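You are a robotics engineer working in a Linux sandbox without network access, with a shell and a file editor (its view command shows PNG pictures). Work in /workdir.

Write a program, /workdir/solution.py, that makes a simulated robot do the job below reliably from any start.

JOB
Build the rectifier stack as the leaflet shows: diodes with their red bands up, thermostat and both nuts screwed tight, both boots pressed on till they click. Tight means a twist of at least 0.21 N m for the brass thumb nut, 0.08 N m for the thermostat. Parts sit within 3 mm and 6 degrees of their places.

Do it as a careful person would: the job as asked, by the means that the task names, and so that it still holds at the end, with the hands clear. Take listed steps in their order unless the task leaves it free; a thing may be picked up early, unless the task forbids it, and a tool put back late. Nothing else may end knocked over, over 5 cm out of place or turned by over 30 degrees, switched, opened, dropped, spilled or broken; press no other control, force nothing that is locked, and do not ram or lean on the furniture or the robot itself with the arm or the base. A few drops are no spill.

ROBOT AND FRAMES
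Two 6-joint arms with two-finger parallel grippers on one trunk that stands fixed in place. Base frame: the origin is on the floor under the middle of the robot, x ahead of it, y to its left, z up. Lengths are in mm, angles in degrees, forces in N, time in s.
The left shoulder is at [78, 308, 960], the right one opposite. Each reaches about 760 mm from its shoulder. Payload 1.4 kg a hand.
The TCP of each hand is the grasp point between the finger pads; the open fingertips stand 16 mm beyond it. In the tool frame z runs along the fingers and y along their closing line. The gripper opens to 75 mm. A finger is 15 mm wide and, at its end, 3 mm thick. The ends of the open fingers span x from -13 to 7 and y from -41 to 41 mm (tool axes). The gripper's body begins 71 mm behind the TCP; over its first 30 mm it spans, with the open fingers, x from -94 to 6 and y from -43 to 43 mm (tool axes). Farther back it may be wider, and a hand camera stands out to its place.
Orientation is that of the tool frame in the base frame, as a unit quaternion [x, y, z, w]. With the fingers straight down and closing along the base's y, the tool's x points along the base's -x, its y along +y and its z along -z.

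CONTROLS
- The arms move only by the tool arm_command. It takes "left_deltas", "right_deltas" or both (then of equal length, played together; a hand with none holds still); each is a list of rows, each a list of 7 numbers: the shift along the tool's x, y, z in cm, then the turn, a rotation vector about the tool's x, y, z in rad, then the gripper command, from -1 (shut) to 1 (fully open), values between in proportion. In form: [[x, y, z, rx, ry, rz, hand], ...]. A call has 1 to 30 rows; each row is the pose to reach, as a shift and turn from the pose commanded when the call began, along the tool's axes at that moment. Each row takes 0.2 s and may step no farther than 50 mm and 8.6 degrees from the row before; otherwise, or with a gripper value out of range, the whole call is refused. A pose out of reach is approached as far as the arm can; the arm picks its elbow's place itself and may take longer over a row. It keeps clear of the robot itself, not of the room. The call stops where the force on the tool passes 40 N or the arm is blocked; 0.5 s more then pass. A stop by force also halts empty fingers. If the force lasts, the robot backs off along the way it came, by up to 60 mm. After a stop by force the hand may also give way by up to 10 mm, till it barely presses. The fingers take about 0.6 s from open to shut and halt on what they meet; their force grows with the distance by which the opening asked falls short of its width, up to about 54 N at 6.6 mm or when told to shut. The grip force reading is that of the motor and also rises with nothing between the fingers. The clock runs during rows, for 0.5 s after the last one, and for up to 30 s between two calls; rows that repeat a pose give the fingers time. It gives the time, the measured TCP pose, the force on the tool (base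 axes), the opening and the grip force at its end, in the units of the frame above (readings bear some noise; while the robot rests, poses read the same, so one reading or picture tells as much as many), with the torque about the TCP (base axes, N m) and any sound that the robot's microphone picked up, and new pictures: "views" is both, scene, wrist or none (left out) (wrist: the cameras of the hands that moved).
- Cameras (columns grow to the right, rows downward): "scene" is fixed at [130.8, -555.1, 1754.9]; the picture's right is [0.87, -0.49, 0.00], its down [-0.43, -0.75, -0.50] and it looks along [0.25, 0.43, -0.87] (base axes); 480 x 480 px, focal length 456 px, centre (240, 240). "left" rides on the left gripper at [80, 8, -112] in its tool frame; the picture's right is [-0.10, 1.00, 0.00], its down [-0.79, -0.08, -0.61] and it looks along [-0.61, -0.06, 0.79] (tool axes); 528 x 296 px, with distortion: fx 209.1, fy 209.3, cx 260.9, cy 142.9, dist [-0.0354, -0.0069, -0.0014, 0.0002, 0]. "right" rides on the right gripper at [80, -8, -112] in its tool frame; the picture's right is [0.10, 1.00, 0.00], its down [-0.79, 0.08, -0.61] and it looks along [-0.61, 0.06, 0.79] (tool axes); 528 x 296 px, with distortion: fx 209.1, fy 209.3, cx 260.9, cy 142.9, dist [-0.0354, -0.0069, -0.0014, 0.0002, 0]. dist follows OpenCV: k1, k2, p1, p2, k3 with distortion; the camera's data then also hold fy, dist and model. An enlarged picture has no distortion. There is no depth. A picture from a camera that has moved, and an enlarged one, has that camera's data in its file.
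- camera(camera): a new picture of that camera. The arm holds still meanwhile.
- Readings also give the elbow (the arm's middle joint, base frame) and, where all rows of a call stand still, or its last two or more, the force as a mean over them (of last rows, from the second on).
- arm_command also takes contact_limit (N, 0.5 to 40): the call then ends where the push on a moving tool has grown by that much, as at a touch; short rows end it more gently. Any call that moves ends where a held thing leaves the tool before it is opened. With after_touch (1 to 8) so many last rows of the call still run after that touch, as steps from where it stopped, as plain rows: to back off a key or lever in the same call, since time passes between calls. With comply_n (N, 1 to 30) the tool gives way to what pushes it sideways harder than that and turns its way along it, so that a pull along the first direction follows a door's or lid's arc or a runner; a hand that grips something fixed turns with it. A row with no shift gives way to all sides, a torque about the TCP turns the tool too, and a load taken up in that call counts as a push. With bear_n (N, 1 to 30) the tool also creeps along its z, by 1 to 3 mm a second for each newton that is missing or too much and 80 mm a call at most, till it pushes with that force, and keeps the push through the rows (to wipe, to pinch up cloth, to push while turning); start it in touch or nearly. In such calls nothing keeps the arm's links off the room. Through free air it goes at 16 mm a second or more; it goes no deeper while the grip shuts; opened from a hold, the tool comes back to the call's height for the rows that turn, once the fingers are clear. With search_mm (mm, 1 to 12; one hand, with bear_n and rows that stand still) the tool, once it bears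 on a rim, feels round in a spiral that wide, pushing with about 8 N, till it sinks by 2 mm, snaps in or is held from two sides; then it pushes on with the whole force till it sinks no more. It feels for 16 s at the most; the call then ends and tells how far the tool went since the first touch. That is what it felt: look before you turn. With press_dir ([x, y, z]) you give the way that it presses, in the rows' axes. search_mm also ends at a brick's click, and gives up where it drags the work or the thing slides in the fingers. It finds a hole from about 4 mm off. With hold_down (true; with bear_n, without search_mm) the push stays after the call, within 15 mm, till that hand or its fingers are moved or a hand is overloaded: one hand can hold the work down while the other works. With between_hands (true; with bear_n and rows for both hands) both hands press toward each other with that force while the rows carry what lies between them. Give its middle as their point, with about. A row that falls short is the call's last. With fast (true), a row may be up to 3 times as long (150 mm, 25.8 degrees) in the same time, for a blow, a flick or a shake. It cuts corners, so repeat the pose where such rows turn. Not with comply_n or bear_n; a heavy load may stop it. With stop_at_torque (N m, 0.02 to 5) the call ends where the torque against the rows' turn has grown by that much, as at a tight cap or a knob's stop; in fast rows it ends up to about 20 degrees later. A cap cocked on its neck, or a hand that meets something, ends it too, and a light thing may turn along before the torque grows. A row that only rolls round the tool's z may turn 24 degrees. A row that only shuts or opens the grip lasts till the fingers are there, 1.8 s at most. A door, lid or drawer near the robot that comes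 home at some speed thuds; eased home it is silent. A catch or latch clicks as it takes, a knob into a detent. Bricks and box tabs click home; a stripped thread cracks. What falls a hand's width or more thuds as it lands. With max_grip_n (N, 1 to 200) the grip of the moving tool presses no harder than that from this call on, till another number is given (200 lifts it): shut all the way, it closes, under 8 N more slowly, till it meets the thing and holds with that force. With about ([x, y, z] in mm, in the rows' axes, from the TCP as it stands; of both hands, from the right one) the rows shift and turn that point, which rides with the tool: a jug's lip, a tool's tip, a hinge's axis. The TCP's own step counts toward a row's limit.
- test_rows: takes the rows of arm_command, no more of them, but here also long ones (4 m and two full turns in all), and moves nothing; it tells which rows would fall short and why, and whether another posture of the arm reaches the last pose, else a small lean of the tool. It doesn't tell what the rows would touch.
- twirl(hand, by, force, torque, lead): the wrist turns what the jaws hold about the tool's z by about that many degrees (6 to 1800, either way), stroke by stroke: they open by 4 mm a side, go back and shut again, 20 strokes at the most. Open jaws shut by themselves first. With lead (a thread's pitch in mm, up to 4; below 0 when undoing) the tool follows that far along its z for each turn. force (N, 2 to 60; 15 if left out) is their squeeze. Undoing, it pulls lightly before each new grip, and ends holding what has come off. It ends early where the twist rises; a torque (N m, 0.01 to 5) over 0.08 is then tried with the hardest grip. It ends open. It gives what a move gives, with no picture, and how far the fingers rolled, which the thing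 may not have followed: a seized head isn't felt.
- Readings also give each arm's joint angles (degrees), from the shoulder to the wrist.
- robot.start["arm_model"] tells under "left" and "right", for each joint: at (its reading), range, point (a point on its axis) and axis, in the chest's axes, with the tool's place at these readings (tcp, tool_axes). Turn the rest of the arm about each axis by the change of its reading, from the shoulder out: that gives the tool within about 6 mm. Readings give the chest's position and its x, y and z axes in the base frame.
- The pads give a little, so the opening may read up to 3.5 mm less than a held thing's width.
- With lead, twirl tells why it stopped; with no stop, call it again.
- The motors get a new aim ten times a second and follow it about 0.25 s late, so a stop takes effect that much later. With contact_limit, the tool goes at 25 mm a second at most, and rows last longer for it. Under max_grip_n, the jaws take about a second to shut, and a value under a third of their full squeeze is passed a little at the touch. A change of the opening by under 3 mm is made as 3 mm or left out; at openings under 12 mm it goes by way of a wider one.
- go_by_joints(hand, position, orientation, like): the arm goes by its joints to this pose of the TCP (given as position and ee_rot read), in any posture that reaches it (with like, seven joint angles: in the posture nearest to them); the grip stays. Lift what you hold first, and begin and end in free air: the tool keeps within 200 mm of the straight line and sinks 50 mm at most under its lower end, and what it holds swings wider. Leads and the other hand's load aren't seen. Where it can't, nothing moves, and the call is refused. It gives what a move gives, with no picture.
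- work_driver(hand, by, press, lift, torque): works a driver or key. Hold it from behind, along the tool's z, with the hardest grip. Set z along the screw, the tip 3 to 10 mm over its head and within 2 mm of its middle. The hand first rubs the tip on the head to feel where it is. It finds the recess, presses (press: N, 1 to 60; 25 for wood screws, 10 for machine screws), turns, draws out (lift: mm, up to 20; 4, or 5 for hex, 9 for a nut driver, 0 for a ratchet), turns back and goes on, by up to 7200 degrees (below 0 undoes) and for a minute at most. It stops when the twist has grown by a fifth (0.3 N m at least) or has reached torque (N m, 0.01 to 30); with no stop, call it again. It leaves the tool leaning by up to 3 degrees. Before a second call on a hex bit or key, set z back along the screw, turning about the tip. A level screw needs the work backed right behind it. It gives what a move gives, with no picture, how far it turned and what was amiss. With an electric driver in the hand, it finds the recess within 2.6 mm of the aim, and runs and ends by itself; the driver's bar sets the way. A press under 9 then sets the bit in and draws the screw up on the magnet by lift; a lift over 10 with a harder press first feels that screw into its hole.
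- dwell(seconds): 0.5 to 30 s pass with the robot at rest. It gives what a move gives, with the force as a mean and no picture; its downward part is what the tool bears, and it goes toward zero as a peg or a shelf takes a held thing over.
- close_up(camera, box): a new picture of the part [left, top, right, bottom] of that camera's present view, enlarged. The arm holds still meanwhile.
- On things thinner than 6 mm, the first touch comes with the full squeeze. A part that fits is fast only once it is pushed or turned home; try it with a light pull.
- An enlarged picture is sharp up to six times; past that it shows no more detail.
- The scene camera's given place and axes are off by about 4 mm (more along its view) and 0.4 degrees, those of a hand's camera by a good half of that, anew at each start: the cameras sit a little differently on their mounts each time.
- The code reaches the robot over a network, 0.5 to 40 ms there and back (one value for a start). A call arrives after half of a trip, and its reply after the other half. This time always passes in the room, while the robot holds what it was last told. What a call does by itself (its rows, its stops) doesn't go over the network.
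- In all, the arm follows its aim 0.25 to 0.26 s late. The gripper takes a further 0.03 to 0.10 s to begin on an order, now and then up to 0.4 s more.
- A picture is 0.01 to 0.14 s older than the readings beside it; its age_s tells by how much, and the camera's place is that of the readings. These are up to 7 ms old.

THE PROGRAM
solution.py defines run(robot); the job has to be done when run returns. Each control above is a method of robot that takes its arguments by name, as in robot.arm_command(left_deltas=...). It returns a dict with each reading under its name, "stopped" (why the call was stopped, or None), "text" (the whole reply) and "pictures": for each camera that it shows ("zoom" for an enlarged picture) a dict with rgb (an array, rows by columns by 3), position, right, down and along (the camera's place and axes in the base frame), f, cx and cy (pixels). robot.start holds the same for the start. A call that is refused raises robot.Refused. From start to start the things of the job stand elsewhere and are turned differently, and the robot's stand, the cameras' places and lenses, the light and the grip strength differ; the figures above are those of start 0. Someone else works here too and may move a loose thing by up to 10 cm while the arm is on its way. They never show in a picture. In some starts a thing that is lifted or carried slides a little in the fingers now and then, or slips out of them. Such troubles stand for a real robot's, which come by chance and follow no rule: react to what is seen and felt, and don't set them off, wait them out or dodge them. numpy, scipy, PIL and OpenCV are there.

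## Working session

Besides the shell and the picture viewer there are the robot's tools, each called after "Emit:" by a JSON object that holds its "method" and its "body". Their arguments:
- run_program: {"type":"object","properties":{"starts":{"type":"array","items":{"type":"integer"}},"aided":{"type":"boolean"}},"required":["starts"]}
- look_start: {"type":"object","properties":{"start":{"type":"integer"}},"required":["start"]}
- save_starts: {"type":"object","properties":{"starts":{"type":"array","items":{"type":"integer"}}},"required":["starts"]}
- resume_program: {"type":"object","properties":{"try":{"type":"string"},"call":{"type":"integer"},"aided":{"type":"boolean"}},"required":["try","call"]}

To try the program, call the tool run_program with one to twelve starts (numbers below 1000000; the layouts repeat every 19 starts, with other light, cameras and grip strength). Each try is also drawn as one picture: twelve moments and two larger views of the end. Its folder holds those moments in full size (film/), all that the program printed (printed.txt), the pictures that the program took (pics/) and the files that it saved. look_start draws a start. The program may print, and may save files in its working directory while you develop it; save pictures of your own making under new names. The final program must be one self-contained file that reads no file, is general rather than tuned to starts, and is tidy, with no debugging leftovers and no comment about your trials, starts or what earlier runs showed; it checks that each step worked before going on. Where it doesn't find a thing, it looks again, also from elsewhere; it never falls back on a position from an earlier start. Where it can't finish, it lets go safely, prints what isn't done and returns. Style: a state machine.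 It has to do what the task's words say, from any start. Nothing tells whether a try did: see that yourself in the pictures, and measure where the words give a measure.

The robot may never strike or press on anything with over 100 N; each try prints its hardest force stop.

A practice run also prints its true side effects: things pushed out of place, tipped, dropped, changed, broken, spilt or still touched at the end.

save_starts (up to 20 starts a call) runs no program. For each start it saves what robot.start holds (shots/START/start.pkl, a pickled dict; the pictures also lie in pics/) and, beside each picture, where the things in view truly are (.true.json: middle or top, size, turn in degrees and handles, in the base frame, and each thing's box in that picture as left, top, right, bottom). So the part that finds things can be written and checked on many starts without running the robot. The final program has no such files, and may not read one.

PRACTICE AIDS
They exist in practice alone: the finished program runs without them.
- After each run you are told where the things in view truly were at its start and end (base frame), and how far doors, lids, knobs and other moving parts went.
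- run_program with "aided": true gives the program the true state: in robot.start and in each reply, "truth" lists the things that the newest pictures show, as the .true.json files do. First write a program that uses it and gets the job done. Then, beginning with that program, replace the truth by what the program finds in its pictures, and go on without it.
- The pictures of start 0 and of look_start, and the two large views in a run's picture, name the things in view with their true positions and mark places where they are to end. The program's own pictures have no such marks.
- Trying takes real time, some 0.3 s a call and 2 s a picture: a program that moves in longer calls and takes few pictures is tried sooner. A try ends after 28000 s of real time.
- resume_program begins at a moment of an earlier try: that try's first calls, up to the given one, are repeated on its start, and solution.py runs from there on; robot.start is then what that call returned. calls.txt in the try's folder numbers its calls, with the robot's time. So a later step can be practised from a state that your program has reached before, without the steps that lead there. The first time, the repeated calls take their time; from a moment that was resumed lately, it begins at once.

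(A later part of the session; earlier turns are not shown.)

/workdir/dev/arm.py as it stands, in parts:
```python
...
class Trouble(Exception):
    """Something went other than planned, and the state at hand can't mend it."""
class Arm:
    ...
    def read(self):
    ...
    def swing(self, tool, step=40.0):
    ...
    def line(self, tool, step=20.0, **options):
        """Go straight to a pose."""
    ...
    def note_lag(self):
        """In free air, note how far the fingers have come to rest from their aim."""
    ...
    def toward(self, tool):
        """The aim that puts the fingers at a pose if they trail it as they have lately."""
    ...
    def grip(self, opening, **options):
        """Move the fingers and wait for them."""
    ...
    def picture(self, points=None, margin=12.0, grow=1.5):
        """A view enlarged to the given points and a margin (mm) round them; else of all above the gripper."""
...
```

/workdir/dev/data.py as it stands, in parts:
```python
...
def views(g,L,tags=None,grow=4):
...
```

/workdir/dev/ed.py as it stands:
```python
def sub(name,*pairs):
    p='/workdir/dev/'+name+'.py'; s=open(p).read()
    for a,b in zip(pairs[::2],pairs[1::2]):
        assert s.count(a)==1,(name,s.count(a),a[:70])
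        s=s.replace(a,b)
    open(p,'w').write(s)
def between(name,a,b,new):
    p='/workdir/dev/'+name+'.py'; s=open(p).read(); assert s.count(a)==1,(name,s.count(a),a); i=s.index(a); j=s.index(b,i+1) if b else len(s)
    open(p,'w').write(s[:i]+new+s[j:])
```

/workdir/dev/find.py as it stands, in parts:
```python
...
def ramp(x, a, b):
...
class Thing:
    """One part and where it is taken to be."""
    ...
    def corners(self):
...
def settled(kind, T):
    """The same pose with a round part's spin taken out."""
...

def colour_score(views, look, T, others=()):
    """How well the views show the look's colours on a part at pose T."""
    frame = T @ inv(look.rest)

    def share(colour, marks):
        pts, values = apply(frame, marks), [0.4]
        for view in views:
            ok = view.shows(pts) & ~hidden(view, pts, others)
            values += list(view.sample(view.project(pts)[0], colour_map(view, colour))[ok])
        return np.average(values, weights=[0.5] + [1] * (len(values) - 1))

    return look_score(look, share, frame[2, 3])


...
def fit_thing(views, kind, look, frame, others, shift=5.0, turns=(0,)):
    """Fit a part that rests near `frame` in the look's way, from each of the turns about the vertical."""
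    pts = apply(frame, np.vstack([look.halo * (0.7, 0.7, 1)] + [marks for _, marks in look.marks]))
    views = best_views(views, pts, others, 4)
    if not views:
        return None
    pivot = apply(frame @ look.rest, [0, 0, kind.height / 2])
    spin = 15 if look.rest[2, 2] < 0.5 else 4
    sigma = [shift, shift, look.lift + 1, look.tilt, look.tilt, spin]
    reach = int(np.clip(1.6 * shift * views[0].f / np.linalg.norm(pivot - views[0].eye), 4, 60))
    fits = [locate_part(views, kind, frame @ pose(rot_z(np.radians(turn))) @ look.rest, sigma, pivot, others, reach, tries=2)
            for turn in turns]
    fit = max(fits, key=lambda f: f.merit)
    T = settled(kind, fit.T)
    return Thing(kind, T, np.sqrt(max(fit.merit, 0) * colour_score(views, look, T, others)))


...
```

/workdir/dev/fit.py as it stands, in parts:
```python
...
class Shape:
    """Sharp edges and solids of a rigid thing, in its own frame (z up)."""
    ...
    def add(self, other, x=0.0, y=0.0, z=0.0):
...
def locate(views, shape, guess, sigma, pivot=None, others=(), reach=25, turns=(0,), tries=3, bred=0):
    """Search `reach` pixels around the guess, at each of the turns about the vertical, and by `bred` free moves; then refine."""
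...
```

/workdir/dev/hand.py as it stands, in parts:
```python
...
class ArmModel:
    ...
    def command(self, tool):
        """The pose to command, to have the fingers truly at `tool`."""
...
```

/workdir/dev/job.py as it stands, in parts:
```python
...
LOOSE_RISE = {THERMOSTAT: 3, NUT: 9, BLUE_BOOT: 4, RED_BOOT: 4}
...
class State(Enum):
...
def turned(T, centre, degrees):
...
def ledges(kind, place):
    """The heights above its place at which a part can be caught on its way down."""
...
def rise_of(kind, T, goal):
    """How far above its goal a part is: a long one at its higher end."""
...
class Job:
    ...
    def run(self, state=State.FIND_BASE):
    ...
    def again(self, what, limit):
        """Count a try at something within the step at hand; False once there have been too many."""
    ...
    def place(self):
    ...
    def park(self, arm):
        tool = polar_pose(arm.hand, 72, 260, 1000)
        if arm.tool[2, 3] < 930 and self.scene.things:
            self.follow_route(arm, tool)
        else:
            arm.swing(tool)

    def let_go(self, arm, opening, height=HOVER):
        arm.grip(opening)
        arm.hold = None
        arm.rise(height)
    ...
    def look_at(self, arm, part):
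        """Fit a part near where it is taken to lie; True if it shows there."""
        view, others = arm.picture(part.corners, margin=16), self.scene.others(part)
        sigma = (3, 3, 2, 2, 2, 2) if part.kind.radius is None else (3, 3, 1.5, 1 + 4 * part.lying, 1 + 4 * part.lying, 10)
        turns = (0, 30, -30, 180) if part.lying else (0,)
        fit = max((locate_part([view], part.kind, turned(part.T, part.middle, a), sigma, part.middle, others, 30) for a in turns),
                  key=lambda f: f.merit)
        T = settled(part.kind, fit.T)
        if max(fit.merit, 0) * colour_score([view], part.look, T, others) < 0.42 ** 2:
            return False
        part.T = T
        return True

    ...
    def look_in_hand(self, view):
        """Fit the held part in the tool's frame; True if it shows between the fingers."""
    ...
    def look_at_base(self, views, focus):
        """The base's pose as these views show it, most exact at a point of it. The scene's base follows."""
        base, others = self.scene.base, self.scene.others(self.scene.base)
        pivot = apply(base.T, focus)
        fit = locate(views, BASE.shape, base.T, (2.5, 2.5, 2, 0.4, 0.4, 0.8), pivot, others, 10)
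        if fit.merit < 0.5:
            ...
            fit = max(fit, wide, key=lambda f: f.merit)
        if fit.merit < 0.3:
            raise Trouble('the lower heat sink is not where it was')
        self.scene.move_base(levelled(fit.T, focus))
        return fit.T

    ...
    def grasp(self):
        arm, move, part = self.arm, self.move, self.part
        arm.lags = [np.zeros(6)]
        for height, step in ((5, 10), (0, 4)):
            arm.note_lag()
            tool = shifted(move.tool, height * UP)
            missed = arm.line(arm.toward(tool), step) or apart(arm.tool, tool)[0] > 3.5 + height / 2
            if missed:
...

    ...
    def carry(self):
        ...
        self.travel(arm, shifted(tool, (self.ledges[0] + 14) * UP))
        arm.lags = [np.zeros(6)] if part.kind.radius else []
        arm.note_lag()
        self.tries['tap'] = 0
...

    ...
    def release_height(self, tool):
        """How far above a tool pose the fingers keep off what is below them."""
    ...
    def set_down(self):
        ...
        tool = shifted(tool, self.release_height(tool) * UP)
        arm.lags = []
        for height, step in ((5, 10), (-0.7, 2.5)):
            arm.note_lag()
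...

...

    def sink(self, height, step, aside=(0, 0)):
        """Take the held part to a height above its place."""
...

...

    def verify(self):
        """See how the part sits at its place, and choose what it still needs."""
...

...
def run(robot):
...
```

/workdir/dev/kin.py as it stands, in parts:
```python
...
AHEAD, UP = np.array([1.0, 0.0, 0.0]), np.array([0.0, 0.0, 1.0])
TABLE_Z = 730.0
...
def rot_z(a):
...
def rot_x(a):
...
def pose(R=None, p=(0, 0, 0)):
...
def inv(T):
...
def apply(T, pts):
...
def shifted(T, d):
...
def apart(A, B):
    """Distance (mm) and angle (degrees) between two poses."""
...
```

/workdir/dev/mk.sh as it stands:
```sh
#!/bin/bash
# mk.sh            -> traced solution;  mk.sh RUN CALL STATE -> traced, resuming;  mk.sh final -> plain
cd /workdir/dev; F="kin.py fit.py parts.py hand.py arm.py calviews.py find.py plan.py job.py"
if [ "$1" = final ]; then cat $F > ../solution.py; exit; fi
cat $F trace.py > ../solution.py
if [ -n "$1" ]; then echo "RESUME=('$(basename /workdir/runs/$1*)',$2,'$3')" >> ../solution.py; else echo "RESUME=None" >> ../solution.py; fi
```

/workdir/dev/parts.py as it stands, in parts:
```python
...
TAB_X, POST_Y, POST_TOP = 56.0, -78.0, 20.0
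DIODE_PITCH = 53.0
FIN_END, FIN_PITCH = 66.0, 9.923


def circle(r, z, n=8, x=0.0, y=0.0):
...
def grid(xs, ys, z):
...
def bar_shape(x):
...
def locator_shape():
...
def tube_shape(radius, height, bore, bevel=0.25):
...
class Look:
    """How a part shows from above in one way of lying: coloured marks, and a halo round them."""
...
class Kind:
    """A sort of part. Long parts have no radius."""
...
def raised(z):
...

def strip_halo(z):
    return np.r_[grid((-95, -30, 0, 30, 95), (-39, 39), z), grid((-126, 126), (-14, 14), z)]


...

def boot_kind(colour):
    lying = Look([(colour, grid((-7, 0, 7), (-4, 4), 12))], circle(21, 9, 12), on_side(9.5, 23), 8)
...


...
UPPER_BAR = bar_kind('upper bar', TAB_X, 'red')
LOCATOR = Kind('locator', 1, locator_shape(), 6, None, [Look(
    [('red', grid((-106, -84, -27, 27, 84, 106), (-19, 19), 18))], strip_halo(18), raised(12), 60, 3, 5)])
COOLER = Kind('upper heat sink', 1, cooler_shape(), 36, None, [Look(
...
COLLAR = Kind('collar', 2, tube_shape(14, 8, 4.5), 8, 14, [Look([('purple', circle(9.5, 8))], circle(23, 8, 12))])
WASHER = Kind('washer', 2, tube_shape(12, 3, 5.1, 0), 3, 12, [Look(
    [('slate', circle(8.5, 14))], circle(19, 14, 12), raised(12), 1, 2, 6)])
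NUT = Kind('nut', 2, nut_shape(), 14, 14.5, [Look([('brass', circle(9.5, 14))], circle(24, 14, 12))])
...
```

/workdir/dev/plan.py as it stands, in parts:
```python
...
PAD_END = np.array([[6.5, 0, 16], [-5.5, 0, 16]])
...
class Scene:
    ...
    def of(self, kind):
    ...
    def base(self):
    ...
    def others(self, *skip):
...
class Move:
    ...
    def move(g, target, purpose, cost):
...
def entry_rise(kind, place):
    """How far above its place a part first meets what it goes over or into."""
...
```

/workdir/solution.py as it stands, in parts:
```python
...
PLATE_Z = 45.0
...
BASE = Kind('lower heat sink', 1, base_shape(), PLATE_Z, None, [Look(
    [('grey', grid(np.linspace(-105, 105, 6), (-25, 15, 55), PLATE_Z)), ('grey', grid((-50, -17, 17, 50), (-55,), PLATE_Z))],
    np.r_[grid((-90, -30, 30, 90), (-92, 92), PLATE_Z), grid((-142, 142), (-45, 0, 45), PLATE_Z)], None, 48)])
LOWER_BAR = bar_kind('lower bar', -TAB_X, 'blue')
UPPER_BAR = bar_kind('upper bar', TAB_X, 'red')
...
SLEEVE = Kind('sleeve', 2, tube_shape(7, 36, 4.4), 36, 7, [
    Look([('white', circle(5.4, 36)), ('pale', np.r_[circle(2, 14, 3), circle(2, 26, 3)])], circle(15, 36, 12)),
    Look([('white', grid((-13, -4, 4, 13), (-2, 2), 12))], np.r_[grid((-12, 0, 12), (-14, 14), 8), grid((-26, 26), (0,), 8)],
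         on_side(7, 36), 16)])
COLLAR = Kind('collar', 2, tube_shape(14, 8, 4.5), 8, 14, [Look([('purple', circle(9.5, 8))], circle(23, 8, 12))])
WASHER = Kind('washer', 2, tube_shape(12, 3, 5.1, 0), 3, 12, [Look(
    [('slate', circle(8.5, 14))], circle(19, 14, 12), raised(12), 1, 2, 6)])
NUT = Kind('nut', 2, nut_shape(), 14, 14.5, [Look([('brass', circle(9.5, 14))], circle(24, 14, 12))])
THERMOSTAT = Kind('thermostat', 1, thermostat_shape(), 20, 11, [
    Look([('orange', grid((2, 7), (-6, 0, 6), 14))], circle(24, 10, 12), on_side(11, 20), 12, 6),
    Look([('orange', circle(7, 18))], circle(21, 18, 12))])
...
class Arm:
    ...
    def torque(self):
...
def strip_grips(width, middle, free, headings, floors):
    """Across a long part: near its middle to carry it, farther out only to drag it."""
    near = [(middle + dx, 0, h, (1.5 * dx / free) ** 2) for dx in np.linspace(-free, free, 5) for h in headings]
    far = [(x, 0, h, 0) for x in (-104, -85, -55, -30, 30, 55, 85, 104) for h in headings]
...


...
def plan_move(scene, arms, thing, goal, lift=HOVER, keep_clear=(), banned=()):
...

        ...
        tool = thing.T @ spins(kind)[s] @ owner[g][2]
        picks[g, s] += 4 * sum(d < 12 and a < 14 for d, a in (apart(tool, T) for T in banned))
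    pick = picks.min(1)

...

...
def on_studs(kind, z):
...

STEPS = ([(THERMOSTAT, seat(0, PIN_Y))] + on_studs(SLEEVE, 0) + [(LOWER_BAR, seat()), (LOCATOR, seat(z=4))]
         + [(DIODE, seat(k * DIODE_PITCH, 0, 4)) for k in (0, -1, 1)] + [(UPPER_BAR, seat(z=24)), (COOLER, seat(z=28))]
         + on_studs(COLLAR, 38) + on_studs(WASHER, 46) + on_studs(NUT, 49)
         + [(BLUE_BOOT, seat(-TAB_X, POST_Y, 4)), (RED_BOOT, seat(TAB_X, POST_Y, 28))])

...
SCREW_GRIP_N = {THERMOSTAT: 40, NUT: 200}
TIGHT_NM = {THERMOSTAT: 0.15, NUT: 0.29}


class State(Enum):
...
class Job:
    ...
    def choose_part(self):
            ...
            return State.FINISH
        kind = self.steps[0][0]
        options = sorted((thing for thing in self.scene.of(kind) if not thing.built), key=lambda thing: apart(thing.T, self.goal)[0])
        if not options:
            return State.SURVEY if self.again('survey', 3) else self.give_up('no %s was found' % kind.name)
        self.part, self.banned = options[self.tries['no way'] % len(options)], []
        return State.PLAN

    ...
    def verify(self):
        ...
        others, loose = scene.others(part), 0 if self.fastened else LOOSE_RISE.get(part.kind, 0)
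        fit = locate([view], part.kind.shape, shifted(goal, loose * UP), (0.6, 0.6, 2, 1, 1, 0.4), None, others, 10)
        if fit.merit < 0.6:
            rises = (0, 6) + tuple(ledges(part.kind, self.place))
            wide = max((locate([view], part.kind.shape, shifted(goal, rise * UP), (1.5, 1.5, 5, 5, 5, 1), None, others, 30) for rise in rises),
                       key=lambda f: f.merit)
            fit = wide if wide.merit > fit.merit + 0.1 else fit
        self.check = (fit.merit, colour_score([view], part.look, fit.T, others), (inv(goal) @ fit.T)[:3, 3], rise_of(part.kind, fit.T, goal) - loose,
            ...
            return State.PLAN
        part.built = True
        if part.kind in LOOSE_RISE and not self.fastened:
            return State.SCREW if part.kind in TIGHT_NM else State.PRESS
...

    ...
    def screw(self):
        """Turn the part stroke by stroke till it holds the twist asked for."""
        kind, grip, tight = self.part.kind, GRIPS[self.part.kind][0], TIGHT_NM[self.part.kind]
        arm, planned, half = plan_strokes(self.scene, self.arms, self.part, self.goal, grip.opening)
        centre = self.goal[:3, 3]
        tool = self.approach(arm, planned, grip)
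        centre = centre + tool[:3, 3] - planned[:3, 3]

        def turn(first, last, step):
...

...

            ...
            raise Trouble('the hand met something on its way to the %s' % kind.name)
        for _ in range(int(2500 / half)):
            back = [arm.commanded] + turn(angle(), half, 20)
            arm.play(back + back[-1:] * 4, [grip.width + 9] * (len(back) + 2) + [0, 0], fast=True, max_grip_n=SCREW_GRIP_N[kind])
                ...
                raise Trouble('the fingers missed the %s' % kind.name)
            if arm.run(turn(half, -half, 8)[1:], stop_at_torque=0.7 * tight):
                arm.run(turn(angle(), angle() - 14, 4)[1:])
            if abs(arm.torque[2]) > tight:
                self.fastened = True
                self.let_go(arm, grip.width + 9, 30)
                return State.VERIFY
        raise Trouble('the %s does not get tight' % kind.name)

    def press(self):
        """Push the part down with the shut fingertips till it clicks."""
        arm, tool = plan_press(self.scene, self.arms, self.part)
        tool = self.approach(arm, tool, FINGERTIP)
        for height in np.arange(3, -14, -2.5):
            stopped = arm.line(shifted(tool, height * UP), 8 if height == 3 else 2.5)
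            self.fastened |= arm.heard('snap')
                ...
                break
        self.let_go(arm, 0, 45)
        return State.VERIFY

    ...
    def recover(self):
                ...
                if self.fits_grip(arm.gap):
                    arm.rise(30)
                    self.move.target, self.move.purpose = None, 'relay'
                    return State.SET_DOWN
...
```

```bash
cd /workdir/dev; cp job.py job_v2.py; cat > /tmp/e.py <<'E'
exec(open('/workdir/dev/ed.py').read())
# looks on the table as well as on the rests
between('parts','def strip_halo','def boot_kind','''def flat_looks(marks, halo, rest, turns, tilt, lift):
    """The looks of a flat part on its rest of that height, and on the table."""
    return [Look([(colour, pts + z * UP) for colour, pts in marks], halo + z * UP, raised(z), turns, t, l)
            for z, t, l in ((rest, tilt, lift), (0, 2, 1.5))]


def strip_halo(z):
    return np.r_[grid((-95, -30, 0, 30, 95), (-39, 39), z), grid((-126, 126), (-14, 14), z)]


def bar_kind(name, x, band):
    marks = [('copper', grid(np.linspace(-105, 105, 7), (-17, 17), 4)), ('copper', grid((x - 8, x + 8), (-65, -86), 4)),
             (band, grid((x - 7, x + 7), (-42, -50), 4))]
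    return Kind(name, 1, bar_shape(x), 4, None, flat_looks(marks, strip_halo(4), 10, 60, 7, 6))


''')
sub('parts','''LOCATOR = Kind('locator', 1, locator_shape(), 6, None, [Look(
    [('red', grid((-106, -84, -27, 27, 84, 106), (-19, 19), 18))], strip_halo(18), raised(12), 60, 3, 5)])''',
'''LOCATOR = Kind('locator', 1, locator_shape(), 6, None, flat_looks(
    [('red', grid((-106, -84, -27, 27, 84, 106), (-19, 19), 6))], strip_halo(6), REST_Z, 60, 3, 5))''',
'''WASHER = Kind('washer', 2, tube_shape(12, 3, 5.1, 0), 3, 12, [Look(
    [('slate', circle(8.5, 14))], circle(19, 14, 12), raised(12), 1, 2, 6)])''',
'''WASHER = Kind('washer', 2, tube_shape(12, 3, 5.1, 0), 3, 12, flat_looks([('slate', circle(8.5, 3))], circle(19, 3, 12), REST_Z, 1, 2, 2))''',
'DIODE_PITCH = 53.0\n','DIODE_PITCH = 53.0\nREST_Z = 12.0\n')
sub('find','''def colour_score(''','''def rested(kind, T, eye):
    """A fitted pose slid along the line of sight, of which a picture tells least, onto what the part lies on."""
    low = Thing(kind, T).corners[:, 2].min() - TABLE_Z
    drop = min((low - floor for floor in (0, PLATE_Z) + (REST_Z,) * (kind is WASHER)), key=abs)
    if abs(drop) > 5 or kind.radius is None and low > 0:
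        return settled(kind, T)
    ray = T[:3, 3] - eye
    return settled(kind, shifted(T, -drop * ray / ray[2]))


def colour_score(''','''    T = settled(kind, fit.T)
    return Thing''','''    T = rested(kind, fit.T, views[0].eye)
    return Thing''')
sub('job','''        T = settled(part.kind, fit.T)
        if max(fit.merit''','''        T = rested(part.kind, fit.T, view.eye)
        if max(fit.merit''',
'''others, 30) for a in turns),
                  key=lambda f: f.merit)''','''others, 30, bred=2)
                   for a in turns), key=lambda f: f.merit)''',
'''        else:
            arm.swing(tool)

''','''        else:
            arm.swing(tool)
        arm.adrift = True

''')
between('job','''        base, others = self.scene.base, self.scene.others(self.scene.base)
''','''        if fit.merit < 0.3:
            raise Trouble('the lower heat''','''        scene, base, shape = self.scene, self.scene.base, Shape().add(BASE.shape)
        hiding = any(arm.hold is not None for arm in self.arms) and self.part.kind.radius is None
        bars = [thing for thing in scene.of(LOWER_BAR) + scene.of(UPPER_BAR) if thing.built and hiding]
        for bar in bars:
            shape.add(bar.kind.shape, *bar.place[:3, 3])
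        pivot = apply(base.T, focus)
        fit = locate(views, shape, base.T, (2.5, 2.5, 2, 0.4, 0.4, 0.8), pivot, scene.others(base, *bars), 10)
        if fit.merit < 0.5:
            loose = [(thing.kind.shape, thing.T) for thing in scene.loose]
            wide = locate(views, shape, base.T, (30, 30, 2, 0.4, 0.4, 10), pivot, loose, 90, (0, -4, 4, -9, 9, -15, 15))
            fit = wide if wide.merit > fit.merit and wide.count > 70 else fit
''')
sub('job','''        arm.lags = [np.zeros(6)]
        for height, step in ((5, 10), (0, 4)):
''','''        arm.lags, tips = [], apply(move.tool, PAD_END)[:, 2].min() - TABLE_Z
        for height, step in ((5, 10), (-tips - 1 if tips < 2 else 0, 4)):
''','apart(arm.tool, tool)[0] > 3.5 + height / 2','apart(arm.tool, tool)[0] > 3.5 + abs(height) / 2',
'''        arm.lags = [np.zeros(6)] if part.kind.radius else []
''','''        arm.lags = []
''')
between('job','    def sink(self','    def verify(self','''    def posed(self, height, aside=(0, 0), roll=0.0, yaw=0.0):
        """The tool pose with the held part at a height above its place: beside it, rolled about its length, turned."""
        hold = self.arm.hold
        return self.seated @ hold @ pose(rot_z(np.radians(yaw)) @ rot_x(-np.radians(roll)), (*aside, height)) @ inv(hold)

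    def sink(self, tool, step):
        stopped = self.arm.line(self.arm.toward(tool), step)
        if stopped:
            raise Trouble(stopped)

    def hover(self, *place):
        """Take the held part to a pose in free air."""
        tool = self.posed(*place)
        self.sink(tool, 6)
        distance, angle = apart(self.arm.tool, tool)
        if distance > 9 or angle > 4:
            raise Trouble('the %s is caught' % self.part.kind.name)
        self.arm.note_lag()

    def wiggle(self, ledge):
        """Work a long part over the sleeves: rolled, so that they meet the low sides of its holes first."""
        arm, k = self.arm, np.arange(60)
        self.hover(ledge + 4, (0, 2.5), 11)
        sway = ramp(k, 59, 50)[:, None] * np.c_[3.5 * np.sin(0.487 * k), 5 * np.cos(0.785 * k) - 2, np.sin(0.338 * k)]
        heights, rolls = ledge + np.interp(k, (0, 44, 59), (1.8, -2.6, -7)), 11 * ramp(k, 56, 40)
        stopped = arm.run([arm.model.command(arm.toward(self.posed(height, (x, y), roll, yaw)))
                           for height, roll, (x, y, yaw) in zip(heights, rolls, sway)])
        if stopped:
            raise Trouble(stopped)

    def insert(self):
        """Try the part on the next ledge, each time a little elsewhere, till it goes past."""
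        arm, part, ledge = self.arm, self.part, self.ledges[0]
        depth = 8 if part.kind in (SLEEVE, COLLAR, WASHER) else 5
        for _ in range(3 if part.kind.radius else 1):
            if not self.again('tap', 24 if part.kind.radius else 8):
                raise Trouble('the %s does not go on' % part.kind.name)
            count = max(self.tries['tap'] - 2, 0) * bool(part.kind.radius)
            aside = 0.45 * np.sqrt(count) * np.array([np.cos(2.4 * count), np.sin(2.4 * count)])
            if part.kind.radius is None and len(self.ledges) == 1:
                self.wiggle(ledge)
            else:
                self.hover(ledge + 3, aside)
                self.sink(self.posed(ledge - 4, aside), 2)
                if self.height() < ledge - 1.5:
                    self.sink(self.posed(ledge - depth, aside), 2)
            height = self.height()
            if part.kind.radius is None and height < ledge - 2:
                goal = self.seated @ arm.hold
                self.look_in_hand(arm.picture(Thing(part.kind, arm.tool @ arm.hold).corners, margin=8))
                height = rise_of(part.kind, part.T, goal)
            if height < ledge - depth + 2.5:
                self.ledges.pop(0)
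                self.seated, self.tries['tap'] = self.posed(0, aside), 0
                if not self.ledges:
                    return State.LOWER
                break
        self.hover(self.ledges[0] + 7)
        return State.ALIGN

    def lower(self):
        """Take the part down till it rests or is held up, and let go of it."""
        arm, part = self.arm, self.part
        end = max(self.release_height(self.seated), LOOSE_RISE.get(part.kind, 0) - 0.5)
        start = self.height()
        for height in np.linspace(start, end, int(max(start - end, 0) / 9) + 2)[1:] if start > end else ():
            self.sink(self.posed(height), 4)
            if self.height() > height + 3:
                break
        part.T, self.rise = self.goal, LOOSE_RISE.get(part.kind, 0)
        self.let_go(arm, self.move.grip.width + 9, max(entry_rise(part.kind, self.place) - self.height(), 30))
        return State.VERIFY

''')
E
python3 /tmp/e.py; grep -n "fastened\|LOOSE_RISE" job.py | cut -c1-160
```

```text
8:LOOSE_RISE = {THERMOSTAT: 3, NUT: 9, BLUE_BOOT: 4, RED_BOOT: 4}
67:        self.just_seen = self.fastened = False
469:        self.ledges, self.fastened = ledges(part.kind, self.place), False
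610:        end = max(self.release_height(self.seated), LOOSE_RISE.get(part.kind, 0) - 0.5)
616:        part.T, self.rise = self.goal, LOOSE_RISE.get(part.kind, 0)
627:        others, loose = scene.others(part), 0 if self.fastened else LOOSE_RISE.get(part.kind, 0)
642:        if part.kind in LOOSE_RISE and not self.fastened:
683:                self.fastened = True
694:            self.fastened |= arm.heard('snap')
695:            if stopped or self.fastened or arm.tool[2, 3] - arm.aim[2, 3] > 9:
```

```bash
cd /workdir/dev; cat > /tmp/e.py <<'E'
exec(open('/workdir/dev/ed.py').read())
sub('job','''        depth = 8 if part.kind in (SLEEVE, COLLAR, WASHER) else 5
''','''        depths = (5, 9) if part.kind in (COLLAR, WASHER) else (5,)
''','''                self.sink(self.posed(ledge - 4, aside), 2)
                if self.height() < ledge - 1.5:
                    self.sink(self.posed(ledge - depth, aside), 2)
''','''                for depth in depths:
                    self.sink(self.posed(ledge - depth, aside), 2)
                    if self.height() > ledge - depth + 2.5:
                        break
''','if height < ledge - depth + 2.5:','if height < ledge - depths[-1] + 2.5:',
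'''        self.just_seen = self.fastened = False
''','''        self.just_seen = self.fastened = False
        self.rise = 0.0
''',
'''        kind = self.steps[0][0]
''','''        kind = self.steps[0][0]
        for thing in self.scene.of(kind):
            if thing.built and thing.place is self.place:
                self.part, self.fastened = thing, False
                return State.SCREW
''',
'others, loose = scene.others(part), 0 if self.fastened else LOOSE_RISE.get(part.kind, 0)','others, loose = scene.others(part), self.rise',
'fit = locate([view], part.kind.shape, shifted(goal, loose * UP), (0.6, 0.6, 2, 1, 1, 0.4), None, others, 10)','fit = locate([view], part.kind.shape, shifted(goal, loose * UP), (0.6, 0.6, 2, 1, 1, 0.4), None, others, 10, bred=2)',
'''            wide = max((locate([view], part.kind.shape, shifted(goal, rise * UP), (1.5, 1.5, 5, 5, 5, 1), None, others, 30) for rise in rises),
                       key=lambda f: f.merit)
''','''            wide = max((locate([view], part.kind.shape, shifted(goal, rise * UP), (1.5, 1.5, 5, 5, 5, 1), None, others, 30, bred=2)
                        for rise in rises), key=lambda f: f.merit)
''',
'''        part.built = True
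''','''        part.built, self.rise = True, rise_of(part.kind, fit.T, goal)
''',
'''        for _ in range(int(2500 / half)):
''','''        for_now, firm = any(place is self.place for _, place in self.steps[1:]), 0
        for _ in range(int(180 * (self.rise - 1.2) / NUT_PITCH / half) if for_now else 2500 // half):
''','''            if arm.run(turn(half, -half, 8)[1:], stop_at_torque=0.7 * tight):
                arm.run(turn(angle(), angle() - 14, 4)[1:])
            if abs(arm.torque[2]) > tight:
                self.fastened = True
                self.let_go(arm, grip.width + 9, 30)
                return State.VERIFY
        raise Trouble('the %s does not get tight' % kind.name)
''','''            if arm.run(turn(half, -half, 8)[1:], stop_at_torque=0.7 * tight):
                if for_now:
                    break
                arm.run(turn(angle(), angle() - 14, 4)[1:])
            firm = firm + 1 if abs(arm.torque[2]) > 0.65 * tight else 0
            if abs(arm.torque[2]) > tight and firm > 1 or firm > 3:
                break
        else:
            if not for_now:
                raise Trouble('the %s does not get tight' % kind.name)
        self.fastened, self.rise = True, 2.0 * for_now
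        self.let_go(arm, grip.width + 9, 30)
        return State.VERIFY
''','''        """Turn the part stroke by stroke till it holds the twist asked for."""
''','''        """Turn the part stroke by stroke till it holds the twist asked for.

        The first nut is only run down at first: tightened alone, it would tilt the stack.
        """
''','''        self.let_go(arm, 0, 45)
        return State.VERIFY''','''        self.rise *= not self.fastened
        self.let_go(arm, 0, 45)
        return State.VERIFY''',
'TIGHT_NM = {THERMOSTAT: 0.15, NUT: 0.29}\n','TIGHT_NM = {THERMOSTAT: 0.15, NUT: 0.29}\nNUT_PITCH = 1.25\n',
'''                    arm.rise(30)
                    self.move.target''','''                    arm.line(shifted(arm.tool, 30 * UP), 6)
                    if self.move.purpose == 'build' and self.again('anew', 2):
                        return State.CARRY
                    self.move.target''')
sub('plan','''+ on_studs(COLLAR, 38) + on_studs(WASHER, 46) + on_studs(NUT, 49)
''','''+ on_studs(COLLAR, 38) + on_studs(WASHER, 46) + NUTS + NUTS[:1]
''','STEPS = ([(THERM','NUTS = on_studs(NUT, 49)\nSTEPS = ([(THERM',
'for dx in np.linspace(-free, free, 5) for h in headings]','for dx in np.linspace(-1.5, 1.5, 7) * free for h in headings]',
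'picks[g, s] += 4 * sum(d < 12 and a < 14 for d, a in (apart(tool, T) for T in banned))','picks[g, s] += 4 * sum(d < 12 and a < 14 for d, a in (apart(tool, T) for T in banned)) ** 2')
E
python3 /tmp/e.py; ./mk.sh; python3 -c "
import ast;ast.parse(open('/workdir/solution.py').read())"
```

```text
(no output)
```

Emit:
{"method": "run_program", "body": {"starts": [96,103,98,102]}}

```text
start 96: the program ran to its end; ended at 1251 s after 706 calls; force stops 0; side effects: none; picture: runs/036_start96/film.png
truly, at the start (base frame, mm): lower heat sink middle [347.0, 195.0, 785.0], turned 175.0 degrees; lower bus bar middle [520.0, 504.0, 752.0], turned -87.0 degrees; upper bus bar middle [331.0, -137.0, 748.0], turned -38.0 degrees; diode locator middle [625.0, 187.0, 745.0], turned -79.0 degrees; disc diode middle [364.0, 412.0, 740.0], turned 164.0 degrees; disc diode middle [272.0, 367.0, 740.0], turned 179.0 degrees; disc diode middle [408.0, 324.0, 740.0], turned 15.0 degrees; upper heat sink middle [639.0, 446.0, 748.0], turned -90.0 degrees; stud sleeve middle [516.0, 195.0, 748.0], turned 16.0 degrees; insulating collar middle [535.0, 150.0, 734.0], turned -128.0 degrees; thrust washer middle [481.0, -330.0, 743.0], turned -79.0 degrees; stud sleeve middle [733.0, -80.0, 748.0], turned 69.0 degrees; insulating collar middle [584.0, -17.0, 734.0], turned 176.0 degrees; thrust washer middle [532.0, -320.0, 743.0], turned -79.0 degrees; blue terminal boot middle [336.0, 486.0, 739.0], turned -162.0 degrees; red terminal boot middle [332.0, 549.0, 739.0], turned 108.0 degrees
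truly, at the end (base frame, mm): lower heat sink middle [341.0, 121.0, 785.0], turned 146.0 degrees; lower bus bar middle [361.0, 148.0, 785.0], turned 146.0 degrees; upper bus bar middle [360.0, 148.0, 809.0], turned 146.0 degrees; diode locator middle [342.0, 121.0, 782.0], turned 146.0 degrees; disc diode middle [298.0, 151.0, 789.0], turned 115.0 degrees; disc diode middle [386.0, 91.0, 789.0], turned 40.0 degrees; disc diode middle [342.0, 121.0, 789.0], turned -139.0 degrees; upper heat sink middle [341.0, 120.0, 821.0], turned 147.0 degrees; stud sleeve middle [422.0, 67.0, 793.0], turned 1.0 degrees; insulating collar middle [421.0, 67.0, 817.0], turned -147.0 degrees; thrust washer middle [421.0, 66.0, 822.0], turned 67.0 degrees; thrust washer middle [523.0, -324.0, 735.0], turned -81.0 degrees; blue terminal boot middle [336.0, 486.0, 739.0], turned -162.0 degrees; red terminal boot middle [332.0, 549.0, 739.0], turned 108.0 degrees; brass thumb nut middle [324.0, -289.0, 737.0], turned -167.0 degrees; brass thumb nut middle [589.0, -350.0, 737.0], turned 180.0 degrees
Stopped: no grasp was found for the washer.
Not done: washer, nut, nut, nut, blue boot, red boot

start 103: the program ran to its end; ended at 1185 s after 673 calls; force stops 0; side effects: none; picture: runs/036_start103/film.png
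truly, at the start (base frame, mm): lower heat sink middle [509.0, 96.0, 785.0], turned -92.0 degrees; lower bus bar middle [578.0, 436.0, 752.0], turned 86.0 degrees; upper bus bar middle [420.0, -129.0, 745.0], turned -7.0 degrees; diode locator middle [676.0, 76.0, 745.0], turned -94.0 degrees; disc diode middle [357.0, 384.0, 740.0], turned 31.0 degrees; disc diode middle [333.0, 457.0, 740.0], turned -89.0 degrees; disc diode middle [393.0, 291.0, 740.0], turned 159.0 degrees; upper heat sink middle [685.0, 435.0, 748.0], turned -90.0 degrees; stud sleeve middle [490.0, 277.0, 748.0], turned -1.0 degrees; insulating collar middle [359.0, 123.0, 734.0], turned 114.0 degrees; thrust washer middle [588.0, -309.0, 743.0], turned -81.0 degrees; stud sleeve middle [338.0, -311.0, 748.0], turned -157.0 degrees; insulating collar middle [649.0, -146.0, 734.0], turned -112.0 degrees; thrust washer middle [639.0, -302.0, 743.0], turned -81.0 degrees; blue terminal boot middle [452.0, 457.0, 739.0], turned -83.0 degrees; red terminal boot middle [334.0, 564.0, 739.0], turned -64.0 degrees
truly, at the end (base frame, mm): lower heat sink middle [394.0, 107.0, 785.0], turned -52.0 degrees; lower bus bar middle [366.0, 86.0, 785.0], turned -52.0 degrees; upper bus bar middle [366.0, 87.0, 809.0], turned -52.0 degrees; diode locator middle [394.0, 107.0, 782.0], turned 128.0 degrees; disc diode middle [362.0, 150.0, 789.0], turned 24.0 degrees; disc diode middle [427.0, 65.0, 789.0], turned 173.0 degrees; disc diode middle [395.0, 107.0, 789.0], turned 108.0 degrees; upper heat sink middle [394.0, 107.0, 821.0], turned 128.0 degrees; stud sleeve middle [334.0, 183.0, 793.0], turned -18.0 degrees; insulating collar middle [334.0, 184.0, 817.0], turned 107.0 degrees; thrust washer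 middle [335.0, 183.0, 822.0], turned 91.0 degrees; stud sleeve middle [453.0, 30.0, 793.0], turned -41.0 degrees; insulating collar middle [453.0, 30.0, 817.0], turned -14.0 degrees; thrust washer middle [645.0, -300.0, 735.0], turned -111.0 degrees; blue terminal boot middle [452.0, 457.0, 739.0], turned -83.0 degrees; red terminal boot middle [334.0, 564.0, 739.0], turned -64.0 degrees
Stopped: no grasp was found for the washer.
Not done: washer, nut, nut, nut, blue boot, red boot

start 98: the program ran to its end; ended at 1702 s after 932 calls; force stops 0; side effects: none; picture: runs/036_start98/film.png
truly, at the start (base frame, mm): lower heat sink middle [545.0, 85.0, 785.0], turned -90.0 degrees; lower bus bar middle [591.0, 360.0, 752.0], turned 105.0 degrees; upper bus bar middle [644.0, -225.0, 749.0], turned 158.0 degrees; diode locator middle [724.0, 35.0, 745.0], turned -103.0 degrees; disc diode middle [398.0, 589.0, 740.0], turned 27.0 degrees; disc diode middle [357.0, 173.0, 740.0], turned 116.0 degrees; disc diode middle [386.0, 414.0, 740.0], turned -65.0 degrees; upper heat sink middle [731.0, 381.0, 748.0], turned -88.0 degrees; stud sleeve middle [340.0, -360.0, 748.0], turned 102.0 degrees; insulating collar middle [442.0, -186.0, 734.0], turned 3.0 degrees; thrust washer middle [565.0, -411.0, 743.0], turned -82.0 degrees; stud sleeve middle [646.0, 105.0, 748.0], turned 56.0 degrees; insulating collar middle [490.0, -71.0, 734.0], turned 131.0 degrees; thrust washer middle [616.0, -404.0, 743.0], turned -82.0 degrees; blue terminal boot middle [449.0, 501.0, 739.0], turned -75.0 degrees; red terminal boot middle [397.0, 237.0, 739.0], turned 96.0 degrees
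truly, at the end (base frame, mm): lower heat sink middle [444.0, -53.0, 785.0], turned -123.0 degrees; lower bus bar middle [415.0, -34.0, 785.0], turned -123.0 degrees; upper bus bar middle [416.0, -34.0, 809.0], turned -123.0 degrees; diode locator middle [444.0, -52.0, 782.0], turned 57.0 degrees; disc diode middle [414.0, -96.0, 789.0], turned 177.0 degrees; disc diode middle [445.0, -52.0, 789.0], turned 83.0 degrees; disc diode middle [474.0, -7.0, 789.0], turned -152.0 degrees; upper heat sink middle [444.0, -53.0, 821.0], turned 57.0 degrees; stud sleeve middle [391.0, -134.0, 793.0], turned 91.0 degrees; insulating collar middle [454.0, -194.0, 734.0], turned -4.0 degrees; thrust washer middle [565.0, -411.0, 743.0], turned -82.0 degrees; insulating collar middle [498.0, 29.0, 817.0], turned 115.0 degrees; thrust washer middle [616.0, -404.0, 743.0], turned -82.0 degrees; blue terminal boot middle [449.0, 501.0, 739.0], turned -75.0 degrees; red terminal boot middle [397.0, 237.0, 739.0], turned 96.0 degrees; brass thumb nut middle [452.0, -270.0, 737.0], turned 154.0 degrees
Stopped: no collar was found.
Not done: collar, washer, washer, nut, nut, nut, blue boot, red boot

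start 102: the program ran to its end; ended at 937 s after 478 calls; force stops 0; side effects: none; picture: runs/036_start102/film.png
truly, at the start (base frame, mm): lower heat sink middle [495.0, 85.0, 785.0], turned -90.0 degrees; lower bus bar middle [563.0, 405.0, 752.0], turned -104.0 degrees; upper bus bar middle [555.0, -346.0, 747.0], turned -12.0 degrees; diode locator middle [675.0, 63.0, 745.0], turned -89.0 degrees; disc diode middle [293.0, 161.0, 740.0], turned -124.0 degrees; disc diode middle [603.0, 234.0, 740.0], turned -83.0 degrees; disc diode middle [376.0, 65.0, 740.0], turned -68.0 degrees; upper heat sink middle [736.0, 453.0, 748.0], turned 83.0 degrees; stud sleeve middle [585.0, -70.0, 748.0], turned 2.0 degrees; insulating collar middle [302.0, -52.0, 734.0], turned -158.0 degrees; thrust washer middle [438.0, -435.0, 743.0], turned -55.0 degrees; stud sleeve middle [252.0, -240.0, 748.0], turned -81.0 degrees; insulating collar middle [248.0, -19.0, 734.0], turned 77.0 degrees; thrust washer middle [481.0, -406.0, 743.0], turned -55.0 degrees; blue terminal boot middle [577.0, 575.0, 739.0], turned -145.0 degrees; red terminal boot middle [268.0, 411.0, 739.0], turned -177.0 degrees
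truly, at the end (base frame, mm): lower heat sink middle [416.0, 37.0, 785.0], turned -53.0 degrees; lower bus bar middle [317.0, -125.0, 740.0], turned 166.0 degrees; upper bus bar middle [555.0, -346.0, 747.0], turned -12.0 degrees; diode locator middle [675.0, 63.0, 745.0], turned -89.0 degrees; disc diode middle [293.0, 161.0, 740.0], turned -124.0 degrees; disc diode middle [603.0, 234.0, 740.0], turned -83.0 degrees; disc diode middle [295.0, 564.0, 740.0], turned -53.0 degrees; upper heat sink middle [736.0, 453.0, 748.0], turned 83.0 degrees; stud sleeve middle [357.0, 113.0, 793.0], turned 27.0 degrees; insulating collar middle [302.0, -52.0, 734.0], turned -158.0 degrees; thrust washer middle [438.0, -435.0, 743.0], turned -55.0 degrees; stud sleeve middle [475.0, -40.0, 793.0], turned -135.0 degrees; insulating collar middle [248.0, -19.0, 734.0], turned 77.0 degrees; thrust washer middle [481.0, -406.0, 743.0], turned -55.0 degrees; blue terminal boot middle [577.0, 575.0, 739.0], turned -145.0 degrees; red terminal boot middle [268.0, 411.0, 739.0], turned -177.0 degrees
Stopped: the lower bar is caught.
Not done: lower bar, locator, diode, diode, diode, upper bar, upper heat sink, collar, collar, washer, washer, nut, nut, nut, blue boot, red boot
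```

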